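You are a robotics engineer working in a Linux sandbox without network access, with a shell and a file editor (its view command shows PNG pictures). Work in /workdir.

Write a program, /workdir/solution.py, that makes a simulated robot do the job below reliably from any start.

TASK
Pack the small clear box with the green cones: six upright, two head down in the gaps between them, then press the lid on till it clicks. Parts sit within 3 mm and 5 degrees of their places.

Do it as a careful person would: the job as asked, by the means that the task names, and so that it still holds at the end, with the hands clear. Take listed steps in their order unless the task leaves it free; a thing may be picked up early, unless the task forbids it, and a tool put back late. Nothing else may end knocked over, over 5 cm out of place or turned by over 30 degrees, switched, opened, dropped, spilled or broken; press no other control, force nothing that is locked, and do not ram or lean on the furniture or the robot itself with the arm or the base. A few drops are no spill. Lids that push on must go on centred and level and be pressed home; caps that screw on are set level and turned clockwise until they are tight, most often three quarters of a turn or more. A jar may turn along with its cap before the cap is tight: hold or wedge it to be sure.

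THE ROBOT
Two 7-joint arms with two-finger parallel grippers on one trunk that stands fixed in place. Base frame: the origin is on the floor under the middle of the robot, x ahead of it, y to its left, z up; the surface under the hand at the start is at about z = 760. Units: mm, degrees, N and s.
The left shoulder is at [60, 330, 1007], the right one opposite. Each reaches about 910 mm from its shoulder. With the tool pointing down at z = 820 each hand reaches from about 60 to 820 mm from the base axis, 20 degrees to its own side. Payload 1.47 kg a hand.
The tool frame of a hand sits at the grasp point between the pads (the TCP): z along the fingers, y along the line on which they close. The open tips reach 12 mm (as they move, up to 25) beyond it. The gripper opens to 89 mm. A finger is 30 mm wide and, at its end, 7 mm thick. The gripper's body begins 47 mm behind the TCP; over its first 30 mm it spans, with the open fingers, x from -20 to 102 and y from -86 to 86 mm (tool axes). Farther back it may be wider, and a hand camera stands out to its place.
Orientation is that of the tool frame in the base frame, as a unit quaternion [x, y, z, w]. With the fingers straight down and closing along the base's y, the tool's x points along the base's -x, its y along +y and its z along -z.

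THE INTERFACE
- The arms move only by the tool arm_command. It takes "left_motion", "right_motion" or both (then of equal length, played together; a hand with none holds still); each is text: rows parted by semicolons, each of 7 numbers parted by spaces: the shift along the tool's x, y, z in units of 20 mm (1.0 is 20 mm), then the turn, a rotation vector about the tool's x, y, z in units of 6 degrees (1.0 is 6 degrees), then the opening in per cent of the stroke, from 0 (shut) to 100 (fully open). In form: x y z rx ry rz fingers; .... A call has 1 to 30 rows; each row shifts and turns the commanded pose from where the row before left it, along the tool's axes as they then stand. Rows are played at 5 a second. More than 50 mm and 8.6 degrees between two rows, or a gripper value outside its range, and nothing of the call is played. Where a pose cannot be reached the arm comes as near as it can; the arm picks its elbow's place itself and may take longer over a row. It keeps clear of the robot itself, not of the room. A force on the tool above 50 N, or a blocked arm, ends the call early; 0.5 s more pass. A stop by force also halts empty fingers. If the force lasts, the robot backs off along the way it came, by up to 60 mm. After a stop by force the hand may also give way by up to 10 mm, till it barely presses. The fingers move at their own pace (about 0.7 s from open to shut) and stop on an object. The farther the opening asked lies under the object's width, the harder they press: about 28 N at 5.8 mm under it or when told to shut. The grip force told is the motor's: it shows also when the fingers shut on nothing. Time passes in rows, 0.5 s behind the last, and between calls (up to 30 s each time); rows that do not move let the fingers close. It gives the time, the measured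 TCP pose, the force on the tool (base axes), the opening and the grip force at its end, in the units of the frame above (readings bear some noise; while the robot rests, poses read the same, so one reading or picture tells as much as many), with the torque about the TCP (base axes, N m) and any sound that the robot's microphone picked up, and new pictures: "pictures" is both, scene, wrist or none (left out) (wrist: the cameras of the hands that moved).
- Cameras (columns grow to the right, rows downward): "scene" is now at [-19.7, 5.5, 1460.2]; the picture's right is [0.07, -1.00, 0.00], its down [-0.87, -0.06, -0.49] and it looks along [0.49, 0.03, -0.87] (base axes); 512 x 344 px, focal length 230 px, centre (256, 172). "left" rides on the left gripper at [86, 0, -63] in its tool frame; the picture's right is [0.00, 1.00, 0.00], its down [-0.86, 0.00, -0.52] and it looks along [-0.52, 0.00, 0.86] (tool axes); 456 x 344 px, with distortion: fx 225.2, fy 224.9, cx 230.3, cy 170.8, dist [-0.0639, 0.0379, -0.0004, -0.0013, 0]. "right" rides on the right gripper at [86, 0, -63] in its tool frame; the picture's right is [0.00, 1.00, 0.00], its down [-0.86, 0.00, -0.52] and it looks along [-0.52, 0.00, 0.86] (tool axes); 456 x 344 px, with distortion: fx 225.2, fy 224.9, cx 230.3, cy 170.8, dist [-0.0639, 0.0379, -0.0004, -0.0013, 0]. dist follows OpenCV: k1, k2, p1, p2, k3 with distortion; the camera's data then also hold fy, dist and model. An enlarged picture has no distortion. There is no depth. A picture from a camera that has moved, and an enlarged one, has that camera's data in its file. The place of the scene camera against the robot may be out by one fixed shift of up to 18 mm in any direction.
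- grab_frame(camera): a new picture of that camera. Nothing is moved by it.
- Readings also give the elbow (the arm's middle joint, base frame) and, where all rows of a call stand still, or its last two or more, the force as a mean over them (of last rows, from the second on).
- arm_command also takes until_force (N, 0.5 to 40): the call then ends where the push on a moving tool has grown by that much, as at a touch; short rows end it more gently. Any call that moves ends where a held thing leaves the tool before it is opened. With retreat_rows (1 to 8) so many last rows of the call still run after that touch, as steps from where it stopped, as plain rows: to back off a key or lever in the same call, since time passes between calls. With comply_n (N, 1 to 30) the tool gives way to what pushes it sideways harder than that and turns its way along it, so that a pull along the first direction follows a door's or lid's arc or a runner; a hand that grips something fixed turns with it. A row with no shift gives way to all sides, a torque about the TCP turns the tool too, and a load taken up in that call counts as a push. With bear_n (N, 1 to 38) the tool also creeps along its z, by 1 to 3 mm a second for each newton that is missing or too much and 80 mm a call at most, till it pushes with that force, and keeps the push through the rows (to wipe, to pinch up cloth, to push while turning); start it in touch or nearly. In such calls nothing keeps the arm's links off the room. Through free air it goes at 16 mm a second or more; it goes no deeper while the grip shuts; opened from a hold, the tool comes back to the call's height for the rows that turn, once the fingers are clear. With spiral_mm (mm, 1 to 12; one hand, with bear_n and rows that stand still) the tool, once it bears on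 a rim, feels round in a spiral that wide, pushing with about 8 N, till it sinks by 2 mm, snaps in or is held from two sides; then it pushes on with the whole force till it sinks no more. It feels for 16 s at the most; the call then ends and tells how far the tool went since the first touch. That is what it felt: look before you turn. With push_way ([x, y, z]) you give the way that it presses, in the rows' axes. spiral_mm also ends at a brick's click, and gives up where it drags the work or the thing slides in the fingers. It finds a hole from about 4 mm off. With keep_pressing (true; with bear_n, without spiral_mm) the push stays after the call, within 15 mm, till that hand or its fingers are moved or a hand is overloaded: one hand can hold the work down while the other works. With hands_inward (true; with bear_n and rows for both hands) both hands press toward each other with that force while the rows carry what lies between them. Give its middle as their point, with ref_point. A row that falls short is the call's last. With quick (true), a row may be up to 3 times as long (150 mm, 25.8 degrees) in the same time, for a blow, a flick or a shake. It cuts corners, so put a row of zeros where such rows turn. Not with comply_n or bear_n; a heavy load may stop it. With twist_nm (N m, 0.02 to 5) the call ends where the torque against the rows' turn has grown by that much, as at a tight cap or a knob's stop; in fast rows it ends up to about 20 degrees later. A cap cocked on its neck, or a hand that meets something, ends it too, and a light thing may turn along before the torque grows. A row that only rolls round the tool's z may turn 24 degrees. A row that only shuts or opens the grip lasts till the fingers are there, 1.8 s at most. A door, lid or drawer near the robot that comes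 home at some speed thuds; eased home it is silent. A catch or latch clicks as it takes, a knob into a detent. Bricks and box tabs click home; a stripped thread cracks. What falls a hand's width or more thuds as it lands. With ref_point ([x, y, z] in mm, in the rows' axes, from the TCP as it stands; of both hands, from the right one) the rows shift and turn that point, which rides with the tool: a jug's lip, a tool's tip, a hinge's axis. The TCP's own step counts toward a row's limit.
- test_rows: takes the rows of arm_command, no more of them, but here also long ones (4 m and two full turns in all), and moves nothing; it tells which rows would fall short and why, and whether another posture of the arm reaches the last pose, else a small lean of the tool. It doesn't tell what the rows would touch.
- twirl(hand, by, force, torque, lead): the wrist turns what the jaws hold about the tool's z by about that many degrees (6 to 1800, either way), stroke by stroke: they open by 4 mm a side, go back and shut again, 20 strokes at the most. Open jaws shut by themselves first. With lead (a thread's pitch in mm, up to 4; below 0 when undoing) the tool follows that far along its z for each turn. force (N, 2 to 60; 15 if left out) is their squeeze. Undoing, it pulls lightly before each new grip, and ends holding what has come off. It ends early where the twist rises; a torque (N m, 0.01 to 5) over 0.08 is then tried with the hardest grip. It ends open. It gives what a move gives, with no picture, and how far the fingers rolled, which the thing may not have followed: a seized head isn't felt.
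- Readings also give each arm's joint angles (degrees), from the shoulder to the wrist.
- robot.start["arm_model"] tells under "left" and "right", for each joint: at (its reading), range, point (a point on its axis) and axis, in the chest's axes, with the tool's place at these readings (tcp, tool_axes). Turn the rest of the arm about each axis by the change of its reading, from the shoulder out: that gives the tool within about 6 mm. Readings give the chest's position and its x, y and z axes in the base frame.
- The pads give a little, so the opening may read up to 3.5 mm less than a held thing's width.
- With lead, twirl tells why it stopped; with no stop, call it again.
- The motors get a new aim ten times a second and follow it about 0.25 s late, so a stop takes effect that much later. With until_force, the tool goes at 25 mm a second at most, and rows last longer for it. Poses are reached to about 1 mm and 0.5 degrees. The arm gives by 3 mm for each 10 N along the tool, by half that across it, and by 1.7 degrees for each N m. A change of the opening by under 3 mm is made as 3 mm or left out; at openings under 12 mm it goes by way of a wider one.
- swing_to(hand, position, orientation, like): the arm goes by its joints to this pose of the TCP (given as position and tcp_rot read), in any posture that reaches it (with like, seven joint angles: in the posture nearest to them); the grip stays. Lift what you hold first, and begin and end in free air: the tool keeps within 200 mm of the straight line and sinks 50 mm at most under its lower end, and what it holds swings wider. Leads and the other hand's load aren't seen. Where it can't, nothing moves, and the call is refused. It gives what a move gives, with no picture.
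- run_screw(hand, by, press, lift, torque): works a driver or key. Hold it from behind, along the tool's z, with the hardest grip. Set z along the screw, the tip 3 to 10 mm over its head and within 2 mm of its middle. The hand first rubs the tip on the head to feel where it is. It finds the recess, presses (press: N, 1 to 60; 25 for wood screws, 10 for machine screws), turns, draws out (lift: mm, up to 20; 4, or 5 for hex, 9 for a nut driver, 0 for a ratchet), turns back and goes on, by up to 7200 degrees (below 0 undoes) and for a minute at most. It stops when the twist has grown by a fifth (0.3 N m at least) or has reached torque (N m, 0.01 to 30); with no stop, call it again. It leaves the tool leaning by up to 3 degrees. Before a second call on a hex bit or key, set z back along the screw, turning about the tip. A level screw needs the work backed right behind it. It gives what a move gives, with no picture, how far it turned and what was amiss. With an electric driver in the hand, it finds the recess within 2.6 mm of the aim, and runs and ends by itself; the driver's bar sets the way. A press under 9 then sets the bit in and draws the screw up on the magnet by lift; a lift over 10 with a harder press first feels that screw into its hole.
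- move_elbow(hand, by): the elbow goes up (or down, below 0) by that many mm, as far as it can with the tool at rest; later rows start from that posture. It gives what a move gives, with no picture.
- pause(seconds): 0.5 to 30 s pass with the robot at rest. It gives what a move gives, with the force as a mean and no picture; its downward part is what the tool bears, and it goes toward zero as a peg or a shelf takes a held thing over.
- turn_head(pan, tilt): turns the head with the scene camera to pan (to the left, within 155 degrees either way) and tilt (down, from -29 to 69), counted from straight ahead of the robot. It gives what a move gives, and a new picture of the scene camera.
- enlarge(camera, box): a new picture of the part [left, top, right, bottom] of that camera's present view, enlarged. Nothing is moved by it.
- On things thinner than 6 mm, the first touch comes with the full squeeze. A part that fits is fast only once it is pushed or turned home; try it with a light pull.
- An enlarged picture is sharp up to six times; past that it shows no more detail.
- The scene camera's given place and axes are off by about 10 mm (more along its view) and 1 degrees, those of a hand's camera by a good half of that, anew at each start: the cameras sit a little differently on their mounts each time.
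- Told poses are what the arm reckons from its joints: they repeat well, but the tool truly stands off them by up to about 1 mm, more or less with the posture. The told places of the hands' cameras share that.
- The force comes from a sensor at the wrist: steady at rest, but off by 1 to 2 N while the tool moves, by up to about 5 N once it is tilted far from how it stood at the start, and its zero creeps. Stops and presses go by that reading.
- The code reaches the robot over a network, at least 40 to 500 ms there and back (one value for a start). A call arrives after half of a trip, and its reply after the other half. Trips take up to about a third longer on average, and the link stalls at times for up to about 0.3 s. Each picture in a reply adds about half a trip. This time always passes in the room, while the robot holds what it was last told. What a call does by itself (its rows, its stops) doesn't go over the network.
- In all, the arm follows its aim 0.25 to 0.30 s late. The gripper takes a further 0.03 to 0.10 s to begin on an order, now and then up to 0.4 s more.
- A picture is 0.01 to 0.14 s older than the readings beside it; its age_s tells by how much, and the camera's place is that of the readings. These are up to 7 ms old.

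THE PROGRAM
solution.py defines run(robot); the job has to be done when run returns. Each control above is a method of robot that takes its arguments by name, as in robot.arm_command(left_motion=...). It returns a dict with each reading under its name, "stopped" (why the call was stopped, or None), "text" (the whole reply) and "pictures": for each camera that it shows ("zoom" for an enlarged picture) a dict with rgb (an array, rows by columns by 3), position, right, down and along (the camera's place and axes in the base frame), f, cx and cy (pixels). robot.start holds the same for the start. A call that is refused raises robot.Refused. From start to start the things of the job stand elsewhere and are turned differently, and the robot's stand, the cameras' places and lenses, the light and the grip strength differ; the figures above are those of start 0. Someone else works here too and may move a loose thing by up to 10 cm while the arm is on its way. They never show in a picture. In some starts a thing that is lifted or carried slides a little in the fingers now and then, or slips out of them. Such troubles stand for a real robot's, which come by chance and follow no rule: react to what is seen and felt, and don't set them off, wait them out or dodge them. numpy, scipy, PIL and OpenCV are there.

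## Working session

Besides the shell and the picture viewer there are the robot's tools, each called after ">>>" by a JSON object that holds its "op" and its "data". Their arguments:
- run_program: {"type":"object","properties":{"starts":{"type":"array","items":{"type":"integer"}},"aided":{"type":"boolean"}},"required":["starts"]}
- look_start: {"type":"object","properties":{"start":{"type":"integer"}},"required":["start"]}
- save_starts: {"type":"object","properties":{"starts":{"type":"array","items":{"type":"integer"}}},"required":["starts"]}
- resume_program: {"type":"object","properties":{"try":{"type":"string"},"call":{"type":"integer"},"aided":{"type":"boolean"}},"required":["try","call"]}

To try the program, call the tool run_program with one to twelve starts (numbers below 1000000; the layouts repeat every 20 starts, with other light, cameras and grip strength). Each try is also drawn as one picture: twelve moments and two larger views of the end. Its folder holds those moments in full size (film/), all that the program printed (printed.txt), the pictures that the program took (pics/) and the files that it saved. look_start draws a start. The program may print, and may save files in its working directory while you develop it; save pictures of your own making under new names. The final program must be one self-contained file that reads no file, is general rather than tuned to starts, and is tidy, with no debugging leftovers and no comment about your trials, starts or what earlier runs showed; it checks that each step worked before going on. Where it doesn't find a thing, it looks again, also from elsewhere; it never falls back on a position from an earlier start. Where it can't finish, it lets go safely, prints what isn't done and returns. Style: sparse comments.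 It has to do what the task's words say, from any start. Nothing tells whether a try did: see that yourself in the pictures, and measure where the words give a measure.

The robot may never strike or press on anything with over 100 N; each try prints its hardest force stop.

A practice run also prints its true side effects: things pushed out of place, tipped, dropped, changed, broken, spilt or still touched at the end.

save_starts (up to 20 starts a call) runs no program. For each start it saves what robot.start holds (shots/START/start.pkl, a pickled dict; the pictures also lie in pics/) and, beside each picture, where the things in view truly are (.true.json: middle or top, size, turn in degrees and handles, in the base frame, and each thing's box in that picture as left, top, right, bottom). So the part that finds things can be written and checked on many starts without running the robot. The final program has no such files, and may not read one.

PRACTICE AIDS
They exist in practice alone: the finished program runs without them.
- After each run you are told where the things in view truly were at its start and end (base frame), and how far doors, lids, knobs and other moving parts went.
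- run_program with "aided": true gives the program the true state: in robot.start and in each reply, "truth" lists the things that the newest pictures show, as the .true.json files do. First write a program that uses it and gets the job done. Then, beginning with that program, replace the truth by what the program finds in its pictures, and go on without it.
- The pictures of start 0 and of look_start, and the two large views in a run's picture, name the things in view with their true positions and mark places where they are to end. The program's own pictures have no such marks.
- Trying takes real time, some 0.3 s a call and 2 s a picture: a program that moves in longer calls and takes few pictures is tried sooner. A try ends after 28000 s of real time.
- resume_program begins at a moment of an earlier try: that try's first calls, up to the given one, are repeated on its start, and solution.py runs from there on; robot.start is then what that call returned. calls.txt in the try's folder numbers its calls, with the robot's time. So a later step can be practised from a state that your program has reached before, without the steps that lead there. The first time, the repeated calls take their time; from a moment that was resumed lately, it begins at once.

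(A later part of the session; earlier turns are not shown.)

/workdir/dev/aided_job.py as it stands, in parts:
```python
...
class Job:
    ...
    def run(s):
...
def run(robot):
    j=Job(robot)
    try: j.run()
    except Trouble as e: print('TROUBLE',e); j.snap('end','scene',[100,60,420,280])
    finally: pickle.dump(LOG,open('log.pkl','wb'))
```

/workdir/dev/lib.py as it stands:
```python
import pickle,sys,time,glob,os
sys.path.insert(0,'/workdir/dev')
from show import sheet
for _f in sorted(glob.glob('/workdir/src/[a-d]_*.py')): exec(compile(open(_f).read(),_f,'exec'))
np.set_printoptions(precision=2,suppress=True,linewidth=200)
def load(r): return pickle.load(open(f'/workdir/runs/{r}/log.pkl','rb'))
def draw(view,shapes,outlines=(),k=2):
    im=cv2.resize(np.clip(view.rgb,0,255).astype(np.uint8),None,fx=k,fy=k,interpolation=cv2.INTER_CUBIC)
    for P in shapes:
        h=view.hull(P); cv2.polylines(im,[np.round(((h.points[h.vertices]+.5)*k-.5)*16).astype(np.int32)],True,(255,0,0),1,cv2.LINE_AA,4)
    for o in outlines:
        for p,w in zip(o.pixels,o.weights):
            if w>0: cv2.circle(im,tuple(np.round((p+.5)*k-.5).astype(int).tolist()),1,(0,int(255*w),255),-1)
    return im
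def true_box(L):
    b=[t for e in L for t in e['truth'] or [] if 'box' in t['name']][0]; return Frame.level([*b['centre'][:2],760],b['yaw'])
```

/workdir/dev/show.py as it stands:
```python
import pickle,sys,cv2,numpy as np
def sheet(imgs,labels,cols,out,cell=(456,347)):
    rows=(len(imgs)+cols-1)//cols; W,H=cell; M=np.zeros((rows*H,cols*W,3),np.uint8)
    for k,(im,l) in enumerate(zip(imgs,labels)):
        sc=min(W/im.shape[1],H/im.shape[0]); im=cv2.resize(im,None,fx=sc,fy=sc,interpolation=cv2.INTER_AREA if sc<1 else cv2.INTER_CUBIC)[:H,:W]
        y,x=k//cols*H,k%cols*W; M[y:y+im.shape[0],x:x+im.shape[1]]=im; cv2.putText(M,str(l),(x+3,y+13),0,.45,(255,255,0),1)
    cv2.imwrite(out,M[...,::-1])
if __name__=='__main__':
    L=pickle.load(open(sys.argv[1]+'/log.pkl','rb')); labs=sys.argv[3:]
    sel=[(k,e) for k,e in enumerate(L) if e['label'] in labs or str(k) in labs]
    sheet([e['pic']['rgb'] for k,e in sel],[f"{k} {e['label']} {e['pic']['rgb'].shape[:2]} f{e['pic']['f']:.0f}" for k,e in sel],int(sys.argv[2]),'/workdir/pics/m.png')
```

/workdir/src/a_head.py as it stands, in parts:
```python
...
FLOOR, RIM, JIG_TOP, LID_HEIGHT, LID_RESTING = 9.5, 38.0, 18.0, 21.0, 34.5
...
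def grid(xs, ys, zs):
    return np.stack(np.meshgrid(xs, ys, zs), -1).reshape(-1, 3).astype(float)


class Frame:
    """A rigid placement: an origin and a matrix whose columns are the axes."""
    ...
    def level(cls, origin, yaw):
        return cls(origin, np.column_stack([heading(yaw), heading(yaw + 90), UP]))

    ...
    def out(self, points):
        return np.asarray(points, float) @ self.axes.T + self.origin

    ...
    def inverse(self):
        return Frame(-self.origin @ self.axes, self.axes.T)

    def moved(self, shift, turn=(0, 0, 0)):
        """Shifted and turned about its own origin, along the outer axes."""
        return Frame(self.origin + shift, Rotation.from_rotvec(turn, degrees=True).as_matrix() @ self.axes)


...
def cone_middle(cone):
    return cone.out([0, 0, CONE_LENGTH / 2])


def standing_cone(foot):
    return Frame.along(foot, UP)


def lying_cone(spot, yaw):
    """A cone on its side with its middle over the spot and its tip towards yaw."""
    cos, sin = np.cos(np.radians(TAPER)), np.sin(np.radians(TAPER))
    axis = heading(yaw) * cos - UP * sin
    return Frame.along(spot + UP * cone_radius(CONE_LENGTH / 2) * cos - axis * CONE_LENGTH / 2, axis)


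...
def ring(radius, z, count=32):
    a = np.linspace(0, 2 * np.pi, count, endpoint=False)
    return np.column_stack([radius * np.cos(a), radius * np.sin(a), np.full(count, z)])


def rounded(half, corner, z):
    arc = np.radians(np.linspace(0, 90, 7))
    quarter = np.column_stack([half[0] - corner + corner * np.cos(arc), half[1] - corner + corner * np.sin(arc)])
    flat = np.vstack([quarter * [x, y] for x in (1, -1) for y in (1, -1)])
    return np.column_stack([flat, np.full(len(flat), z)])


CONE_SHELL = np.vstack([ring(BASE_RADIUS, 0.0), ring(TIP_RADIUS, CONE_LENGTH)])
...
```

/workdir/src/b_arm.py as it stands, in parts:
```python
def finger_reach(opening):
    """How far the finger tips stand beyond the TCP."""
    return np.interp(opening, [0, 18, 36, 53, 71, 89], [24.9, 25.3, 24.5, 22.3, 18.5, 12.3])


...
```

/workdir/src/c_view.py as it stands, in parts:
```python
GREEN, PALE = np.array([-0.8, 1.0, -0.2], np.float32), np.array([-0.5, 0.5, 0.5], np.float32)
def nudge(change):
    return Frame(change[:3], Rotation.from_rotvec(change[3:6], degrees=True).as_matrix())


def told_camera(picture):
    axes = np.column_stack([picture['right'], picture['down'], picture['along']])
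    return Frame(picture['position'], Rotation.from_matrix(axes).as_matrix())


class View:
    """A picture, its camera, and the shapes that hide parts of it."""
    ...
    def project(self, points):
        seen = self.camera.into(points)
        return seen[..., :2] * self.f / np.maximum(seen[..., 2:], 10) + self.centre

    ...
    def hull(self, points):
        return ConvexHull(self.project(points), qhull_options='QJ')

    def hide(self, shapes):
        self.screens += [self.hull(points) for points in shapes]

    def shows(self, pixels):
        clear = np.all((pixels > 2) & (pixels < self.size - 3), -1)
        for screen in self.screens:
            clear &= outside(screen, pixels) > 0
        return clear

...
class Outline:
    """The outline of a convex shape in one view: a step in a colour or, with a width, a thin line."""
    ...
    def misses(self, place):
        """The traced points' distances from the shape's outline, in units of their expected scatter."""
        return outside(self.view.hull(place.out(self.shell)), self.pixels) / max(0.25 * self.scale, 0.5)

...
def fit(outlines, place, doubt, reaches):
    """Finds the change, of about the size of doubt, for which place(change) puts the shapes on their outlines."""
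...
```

```bash
cd /workdir && cat >> dev/lib.py <<'E'
RIM_LINE=rounded((37.35,25.85),8.5,RIM)
def mount_of(run,side):
    n=int(run.split('start')[1]); s=pickle.load(open(f'/workdir/shots/{n%20}/start.pkl','rb'))
    hand=Frame(s[side+'_position'],Rotation.from_quat(s[side+'_tcp_rot']).as_matrix())
    return hand.inverse()*told_camera(s['pictures'][side])
def calib(L):
    box=true_box(L); views=[View(e['pic']) for e in L if e['label']=='calib']
    outs=[Outline(v,PALE,RIM_LINE,1.3) for v in views]
    def place(c):
        for v in views: v.camera=v.told*nudge(c[4:10])
        return Frame.level(box.origin+c[:3],box.yaw+c[3])
    c,q=fit(outs,place,[20,20,.7,5,8,8,8,1,1,1],(10,8,5,3,2,1,1))
    return place(c),c[4:]
def finger_shapes(width,pad=0):
    tip=finger_reach(width); out=[]
    for s in(1,-1):
        out.append(grid([-15-pad,15+pad],s*(width/2+np.array([-pad,7+pad])),[tip+pad,tip-60]))
        out.append(np.vstack([grid([-15-pad,15+pad],s*(width/2+np.array([3,11+pad])),[tip-14.5+pad]),grid([-19-pad,19+pad],s*(width/2+np.array([3,22+pad])),[tip-50])]))
    return out
E
cat > dev/t2.py <<'E'
from lib import *
ims=[];labs=[]
for r in sys.argv[1:]:
    L=load(r); box,err=calib(L); M=mount_of(r,'left'); print(M.origin,M.axes.round(4).tolist())
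    for k,e in enumerate(L):
        if e['label']=='fingers' or k in(17,41,45):
            v=View(e['pic'],err); hand=v.told*M.inverse()
            print(hand.origin-e['pose'][:3],e['width'])
            ims.append(draw(v,[hand.out(P) for P in finger_shapes(e['width'])]+([(hand*Frame(*e['load'])).out(CONE_SHELL)] if e['load'] else []))); labs.append(k)
sheet(ims,labs,3,'/workdir/pics/m.png',cell=(600,457))
E
python dev/t2.py 011_start3 011_start12
```

```text
[ 86.1   -0.87 -63.4 ] [[-0.0002, -0.8564, -0.5162], [1.0, -0.0004, 0.0004], [-0.0005, -0.5162, 0.8564]]
[-0.25  0.19  0.09] 88.7
[-0.25  0.2   0.1 ] 49.9
[-0.25  0.19  0.09] 20.1
[-0.13 -0.1   0.27] 10.5
[-0.19  0.47 -0.23] 20.8
[-0.28  0.13  0.35] 20.8
[ 86.4   -0.87 -63.6 ] [[0.0019, -0.855, -0.5186], [1.0, 0.0011, 0.0018], [-0.001, -0.5186, 0.855]]
[0.05 0.15 0.06] 88.8
[0.05 0.15 0.06] 50.0
[0.04 0.15 0.05] 20.0
[ 0.16  0.09 -0.2 ] 9.6
[ 0.36  0.49 -0.02] 20.8
[ 0.56  0.11 -0.35] 20.8
```

View /workdir/pics/m.png

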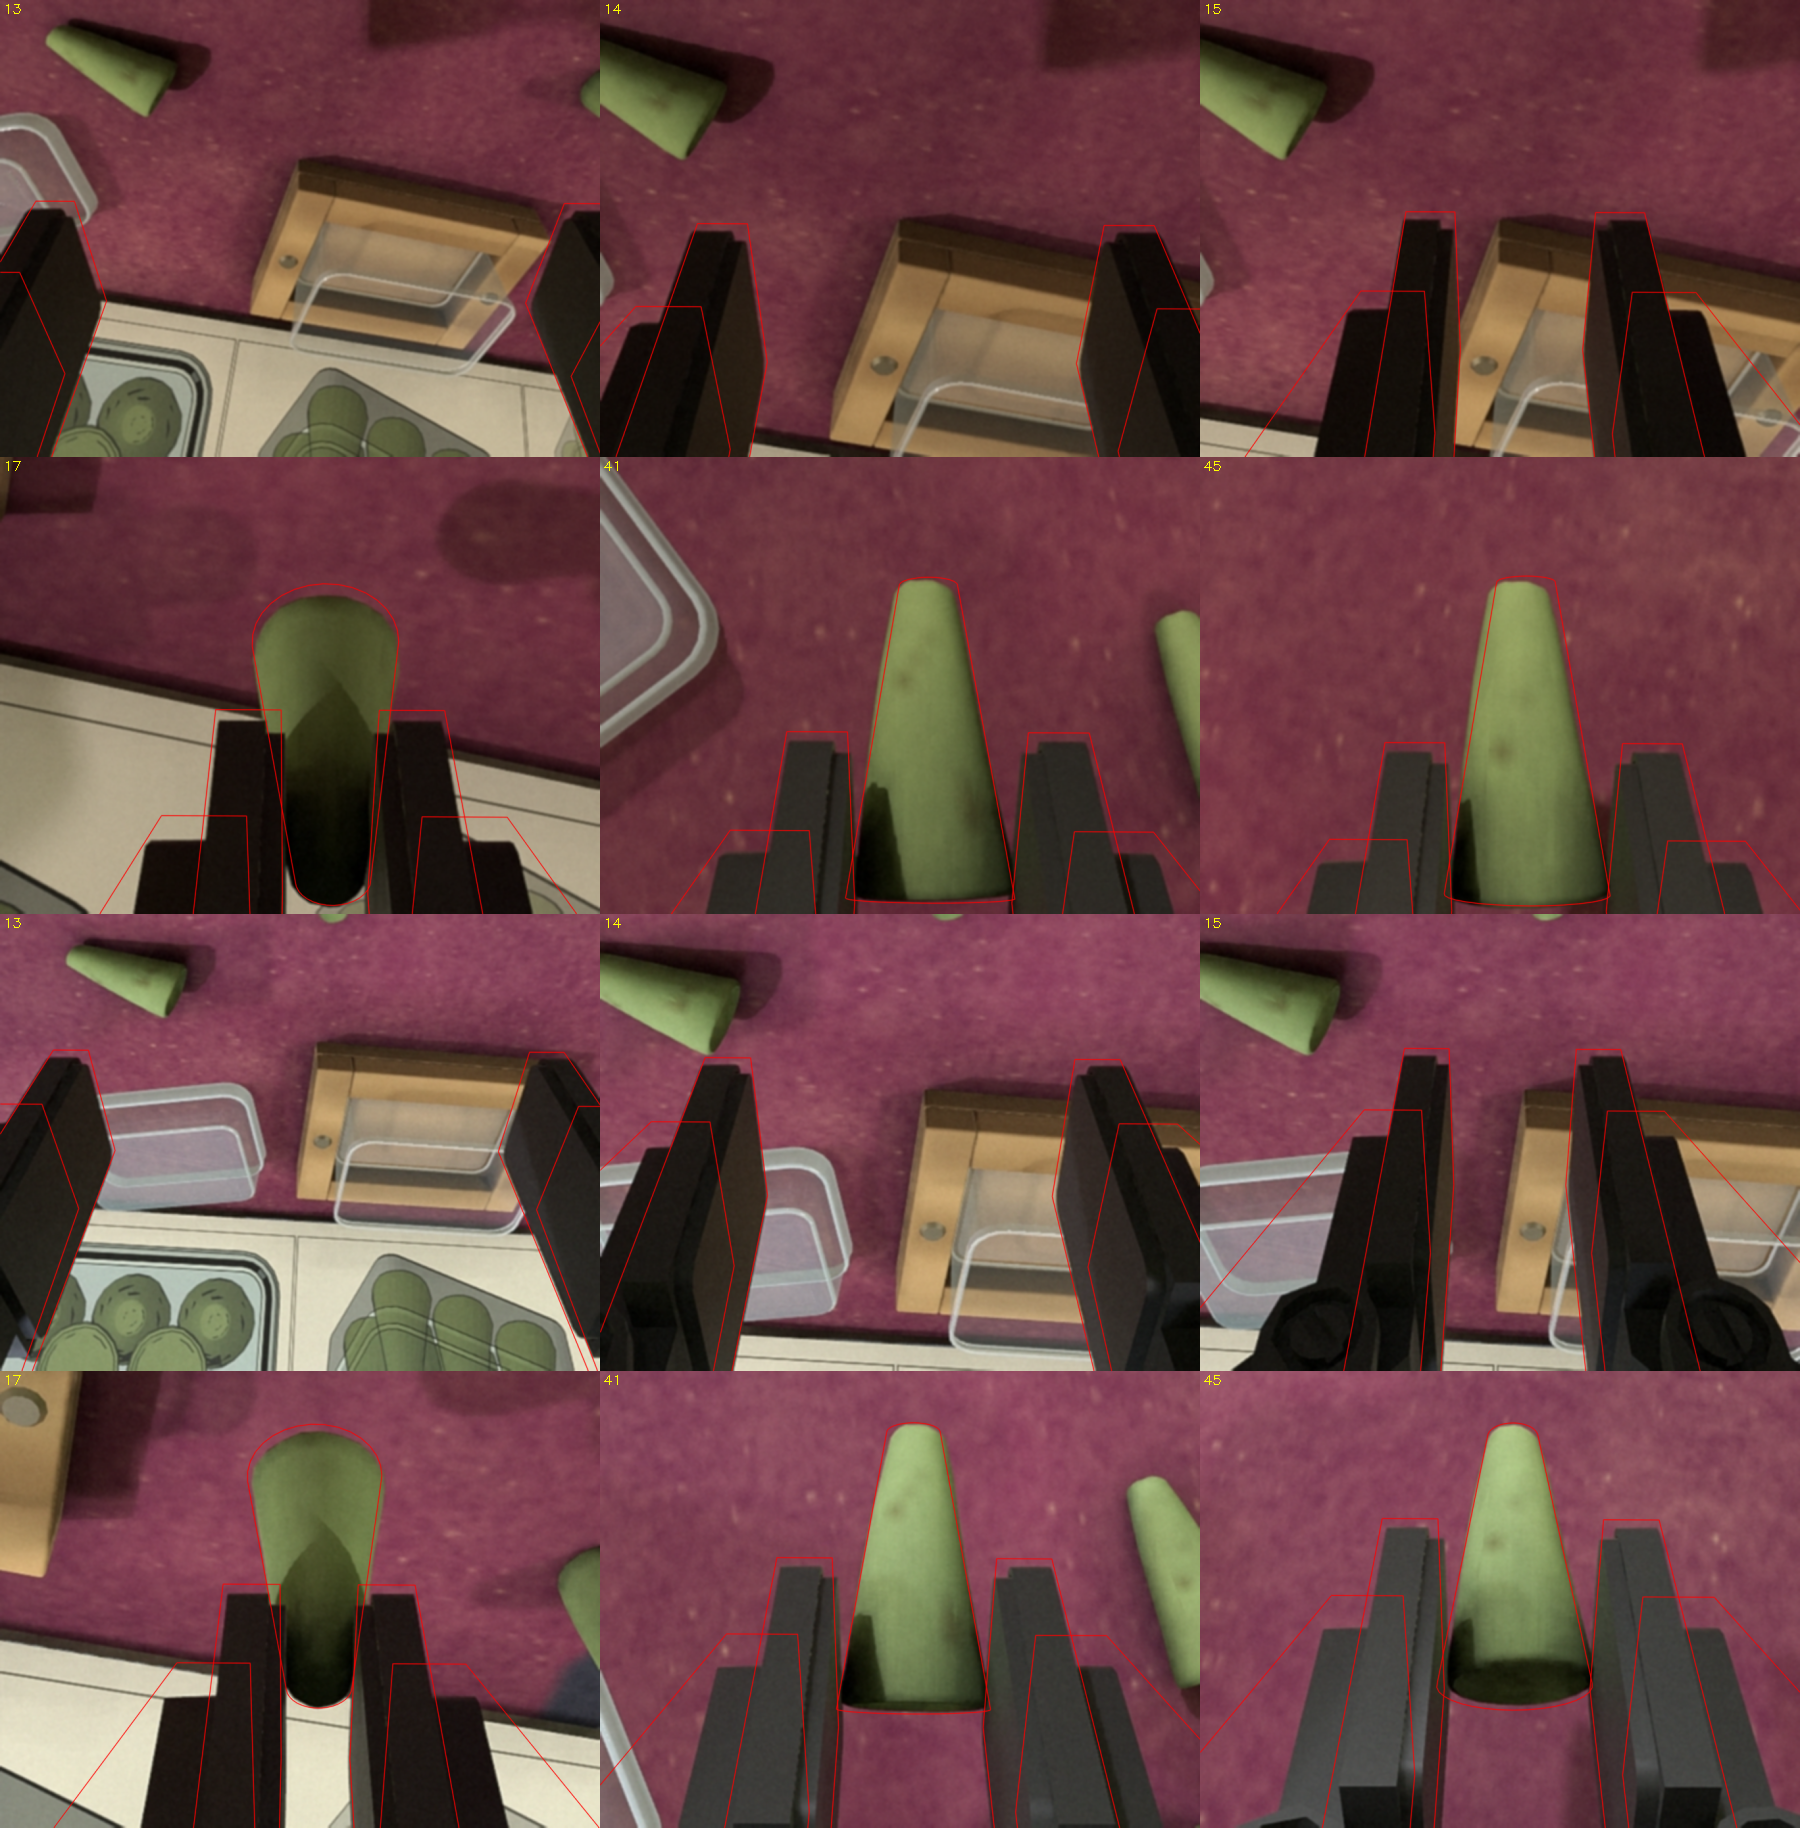

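```bash
cd /workdir && cat > dev/t3.py <<'E'
from lib import *
from scipy.optimize import least_squares
items=[]
def shell(p): return np.vstack([ring(p[0],0,40),ring(p[1],p[5],40),ring(p[2],20,40),ring(p[3],p[6],40),ring(p[4],p[7],40)])
p0=np.array([9.6,10.4,7.4,4.2,3.0,1.2,38.8,40])
for r in sys.argv[1:]:
    L=load(r); box,err=calib(L); M=mount_of(r,'left')
    for k,e in enumerate(L):
        if e['label']!='hover': continue
        v=View(e['pic'],err); hand=v.told*M.inverse(); v.hide([hand.out(P) for P in finger_shapes(e['width'],.5)])
        for t in e['truth']:
            if 'green' not in t['name'] or np.linalg.norm(np.array(t['centre'])-box.origin)<50: continue
            c=np.array([*t['centre'][:2],760.]); up=t['tilt']<10
            pl=(lambda d,c=c:standing_cone(c+[d[0],d[1],d[3]])) if up else (lambda d,c=c,y=t['yaw']:lying_cone(c+[d[0],d[1],d[3]],y+180+d[2]))
            if not v.shows(v.project(pl([0,0,0,0]).out(CONE_SHELL))).all(): continue
            o=Outline(v,GREEN,shell(p0)); d,q=fit([o],pl,[3,3,5,.01],(3,1.5,1)); 
            if q[0]>.8: items.append((o,pl,d,up))
            print(r,k,up,d,np.array(q))
def res(x):
    out=[(x[:8]-p0)/.7]
    for i,(o,pl,d,up) in enumerate(items):
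        o.shell=shell(x[:8]); dd=x[8+4*i:12+4*i]; out+=[o.misses(pl(dd))*o.weights,dd/[3,3,5,.3]]
    return np.concatenate(out)
s=least_squares(res,np.concatenate([p0]+[i[2] for i in items]),loss='soft_l1',diff_step=None,x_scale=1.0,max_nfev=12)
print(s.x[:8],np.std(s.fun)); print(s.x[8:].reshape(-1,4)[:,3])
E
sed -i "s/ConvexHull(self.project(points), qhull_options='QJ')/ConvexHull(self.project(points))/" src/c_view.py; time python dev/t3.py 011_start3 011_start12
```

```text
011_start3 16 True [ 0.76  1.32 -0.    0.  ] [1.]
011_start3 20 True [1.05 0.78 0.   0.  ] [1.]
011_start3 24 True [ 0.53  0.57 -0.   -0.  ] [1.]
011_start3 28 True [0.37 1.14 0.   0.  ] [0.94]
011_start3 32 True [ 0.93  0.49 -0.    0.  ] [1.]
011_start3 36 True [ 0.57  0.58 -0.   -0.  ] [0.87]
011_start3 40 False [ 0.36  1.15 -0.04 -0.  ] [1.]
011_start3 44 False [0.65 1.06 0.1  0.  ] [1.]
011_start12 16 True [ 0.24  0.68  0.   -0.  ] [1.]
011_start12 16 True [ 0.67  0.53 -0.   -0.  ] [1.]
011_start12 16 True [ 0.15  0.18 -0.    0.  ] [1.]
011_start12 20 True [-0.23  0.55 -0.   -0.  ] [1.]
011_start12 24 True [ 0.42  0.63  0.   -0.  ] [1.]
011_start12 28 True [ 0.64  0.25  0.   -0.  ] [1.]
011_start12 32 True [-0.07  0.65 -0.   -0.  ] [0.95]
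011_start12 36 True [ 0.54  0.4  -0.   -0.  ] [1.]
011_start12 40 False [ 0.1   0.42 -0.07 -0.  ] [1.]
011_start12 44 False [ 0.23  0.27 -0.09 -0.  ] [1.]
[ 9.16 10.3   7.48  4.37  3.29  1.12 38.15 39.88] 0.5393371873973452
[ 0.3   0.13  0.08  0.31  0.18 -0.07 -0.05  0.22  0.11  0.04  0.21 -0.67  0.09 -0.15 -0.28  0.07 -0.5  -0.46]
real	0m5.838s
user	0m7.495s
sys	0m0.209s
```

```bash
cd /workdir && cat > dev/t4.py <<'E'
from lib import *
from scipy.optimize import least_squares
items=[]
def shell(p): return np.vstack([rounded(p[:2],p[2],0),rounded(p[:2],p[2],p[3]),rounded(p[4:6],p[6],p[7])])
def top(p): return rounded(p[8:10],p[10],p[11])
p0=np.array([40,28.5,10,4.5,37,25.5,8,21,36.5,25,7.5,20.5])
ims=[]
for r in ['011_start3']:
    L=load(r); box,err=calib(L); M=mount_of(r,'left')
    for k,e in enumerate(L):
        if e['label'] not in('lidhover','lidlow','lidon','lidshut'): continue
        v=View(e['pic'],err); hand=v.told*M.inverse(); v.hide([hand.out(P) for P in finger_shapes(e['width'],.5)])
        t=[t for t in e['truth'] if 'lid' in t['name']][0]
        z={'lidon':794.5,'lidshut':792.5}.get(e['label'],760)
        pl=lambda d,t=t,z=z:Frame.level(np.array([*t['centre'][:2],z])+d[:3],t['yaw']+d[3])
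        o=[Outline(v,PALE,shell(p0)),Outline(v,PALE,top(p0),1.5)]; d,q=fit(o,pl,[3,3,3,3],(2.5,1.5,1)); print(e['label'],d,np.array(q))
        ims.append(draw(v,[pl(d).out(x.shell) for x in o],o))
        items.append((o,pl,d,z))
def res(x):
    out=[(x[:12]-p0)/1.5]
    for i,(o,pl,d,z) in enumerate(items):
        o[0].shell=shell(x[:12]); o[1].shell=top(x[:12]); dd=x[12+4*i:16+4*i]; out+=[k.misses(pl(dd))*k.weights for k in o]+[dd/[3,3,.1 if z==760 else 2,3]]
    return np.concatenate(out)
s=least_squares(res,np.concatenate([p0]+[i[2] for i in items]),loss='cauchy',max_nfev=32)
print(s.x[:12],np.std(s.fun)); print(s.x[12:].reshape(-1,4))
sheet(ims,range(9),2,'/workdir/pics/m.png',cell=(800,610))
E
python dev/t4.py
```

```text
lidhover [-1.42  4.29 -4.62 -0.  ] [0.74 0.97]
lidlow [-1.41  4.36 -2.49 -0.  ] [0.71 0.97]
lidon [ 0.46  5.05 -4.88  0.1 ] [0.73 0.99]
lidshut [ 0.47  2.99 -4.29 -0.1 ] [0.9  0.58]
[39.1  28.19 10.84  2.39 35.73 24.26  7.09 21.35 34.69 23.67  6.13 21.13] 0.5842635795116276
[[ 0.94  0.63 -0.    0.  ]
 [ 0.99  0.64 -0.   -0.01]
 [ 0.88  0.91 -0.25  0.02]
 [ 0.64  0.43  0.81 -0.06]]
```

View /workdir/pics/m.png

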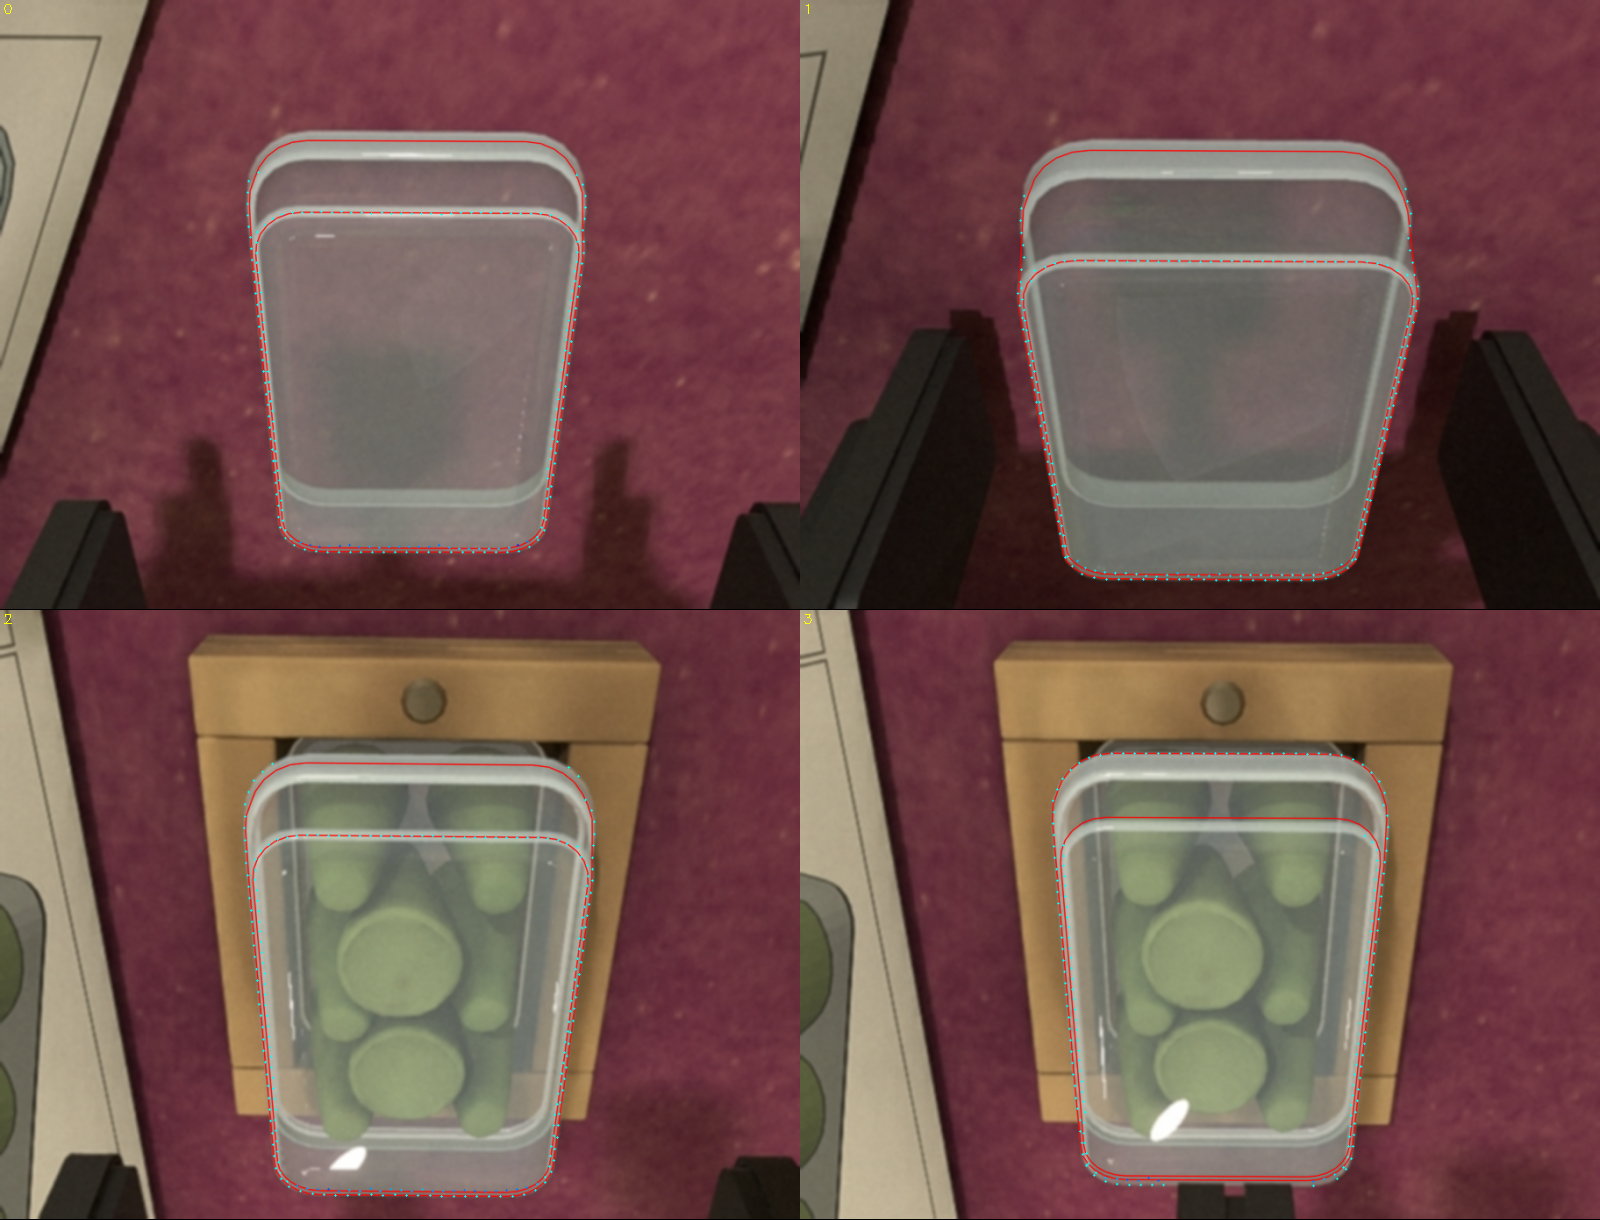

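```bash
cd /workdir && sed -i 's/^p0=.*/p0=np.array([39.6,28.2,10.8,4.0,35.7,24.3,7.1,21.3,34.8,23.7,6.3,21.0])/' dev/t4.py && python dev/t4.py && cat > dev/t5.py <<'E'
from lib import *
SH=np.vstack([ring(r,z) for r,z in((9.2,0),(10.35,1.1),(7.45,20),(4.4,38.2),(3.3,40))])
ims=[];labs=[]
for r in sys.argv[1:]:
    L=load(r); box,err=calib(L); M=mount_of(r,'left'); tb=true_box(L)
    for k,e in enumerate(L):
        if e['label'] not in('held','over') or e['width']<3: continue
        v=View(e['pic'],err); hand=v.told*M.inverse(); v.hide([hand.out(P) for P in finger_shapes(e['width'],0)])
        held=Frame(*e['load']); mid=cone_middle(held)
        def pl(d):
            f=Frame(mid,held.axes).moved(d[:3],d[3:]); return hand*Frame(f.out([0,0,-20]),f.axes)
        o=Outline(v,GREEN,SH); d,q=fit([o],pl,[2,.5,2,2,4,2],(3,2,1,1)); s=''
        if e['label']=='over':
            o2=Outline(v,PALE,RIM_LINE,1.3); v.hide([pl(d).out(SH)]); b,q2=fit([o2],lambda d:Frame.level(box.origin+d[:3],box.yaw+d[3]),[2,2,1,2],(3,1.5,1)); s=(b,np.array(q2))
        print(r,k,e['label'],d,np.array(q),s)
        if k>35: ims.append(draw(v,[pl(d).out(SH)],[o])); labs.append(k)
sheet(ims,labs,4,'/workdir/pics/m2.png')
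E
python dev/t5.py 011_start3 011_start12
```

```text
lidhover [ 0.62  1.03 -0.38  0.  ] [1.   0.99]
lidlow [ 0.72  1.06 -0.13 -0.01] [0.92 0.98]
lidon [ 0.77  1.44 -0.66  0.03] [0.98 1.  ]
lidshut [ 0.61  1.04  0.09 -0.05] [0.98 1.  ]
[39.58 28.55 11.25  0.28 35.92 24.44  7.19 20.76 34.88 23.83  6.26 20.49] 0.5121146917829881
[[ 0.64  1.07 -0.03 -0.02]
 [ 0.66  1.15  0.2   0.  ]
 [ 0.83  1.48 -0.33 -0.02]
 [ 0.58  0.96  0.65 -0.16]]
011_start3 17 held [-0.58 -0.07 -0.15 -0.57 -1.93  0.08] [0.71] 
011_start3 18 over [-0.65 -0.08 -0.25 -0.71 -2.16  0.01] [0.89] (array([ 0.13, -0.17, -0.31, -0.06]), array([1.]))
011_start3 21 held [-0.65  0.19 -0.4  -1.78 -1.44 -0.06] [0.86] 
011_start3 22 over [-0.69  0.26 -0.36 -1.63 -2.32 -0.01] [0.86] (array([ 0.18, -0.14, -0.25, -0.01]), array([1.]))
011_start3 25 held [-1.35 -0.2   0.53 -1.07  0.4  -0.05] [0.92] 
011_start3 26 over [-0.92 -0.01  0.44 -0.48 -1.74 -0.03] [0.87] (array([ 0.35, -0.07, -0.36, -0.04]), array([1.]))
011_start3 29 held [-0.27  0.17 -0.17 -1.2  -1.56  0.01] [0.66] 
011_start3 30 over [-0.7   0.22 -0.05 -0.92 -1.13  0.02] [0.59] (array([ 0.48, -0.07, -0.29,  0.01]), array([0.98]))
011_start3 33 held [-0.5  -0.27 -0.52 -1.93 -1.78  0.04] [0.88] 
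011_start3 34 over [-0.87  0.04 -0.66 -0.65 -1.03  0.04] [0.57] (array([ 0.44, -0.19, -0.35, -0.15]), array([0.99]))
011_start3 37 held [-0.11  0.14 -0.42 -1.35 -1.36 -0.03] [0.63] 
011_start3 38 over [-0.47  0.22 -0.31 -1.   -0.68 -0.  ] [0.45] (array([ 0.47, -0.22, -0.38, -0.1 ]), array([1.]))
011_start3 41 held [-1.   -0.14  1.11  1.08  0.74 -1.31] [0.96] 
011_start3 42 over [-0.19  0.02 -0.12  0.03 -0.03 -0.03] [0.01] (array([ 0.9 , -0.34,  0.22,  0.06]), array([0.9]))
011_start3 45 held [-0.99 -0.46  0.42  1.54  1.   -1.34] [0.94] 
011_start3 46 over [ 0.03 -0.08  0.05  0.04  0.02 -0.02] [0.07] (array([ 0.97, -0.23,  0.1 ,  0.05]), array([0.8]))
011_start12 17 held [-0.49  0.29  0.96 -0.83 -2.53  0.16] [0.77] 
011_start12 18 over [-0.63  0.38  0.6  -0.56 -2.2   0.13] [0.77] (array([ 0.21,  0.11, -0.03,  0.02]), array([1.]))
011_start12 25 held [-0.89  0.47  0.73 -0.75  0.52  0.16] [0.86] 
011_start12 26 over [-0.55  0.41  0.65 -1.16 -1.92  0.4 ] [0.77] (array([ 0.1 ,  0.32, -0.15, -0.15]), array([1.]))
011_start12 29 held [-0.24  0.   -0.18 -0.31 -1.57  0.04] [0.91] 
011_start12 30 over [-0.44  0.05 -0.09 -0.05 -1.36  0.07] [0.44] (array([ 0.3 ,  0.24, -0.41, -0.08]), array([1.]))
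011_start12 33 held [ 0.35  0.36 -0.29 -1.11 -1.45  0.1 ] [0.89] 
011_start12 34 over [ 0.21  0.31 -0.47 -1.16 -0.57  0.05] [0.53] (array([ 0.18,  0.22, -0.09,  0.01]), array([1.]))
011_start12 37 held [-0.01  0.15  0.06 -0.57 -0.35 -0.1 ] [0.59] 
011_start12 38 over [-0.19  0.03 -0.15 -0.93  0.46 -0.11] [0.75] (array([-0.14, -0.09, -0.13, -0.03]), array([1.]))
011_start12 41 held [-0.5   0.23  0.76 -0.91  0.74  0.29] [0.96] 
011_start12 42 over [-0.19  0.14  0.23 -0.73  0.08  0.63] [0.33] (array([ 0.05, -0.36,  0.8 ,  0.03]), array([0.86]))
011_start12 45 held [-0.94  0.23  1.21  1.    1.56 -0.44] [0.96] 
011_start12 46 over [-0.11  0.02  0.14  0.2  -0.41 -0.08] [0.34] (array([-0.2 , -0.11,  0.22,  0.1 ]), array([0.9]))
```

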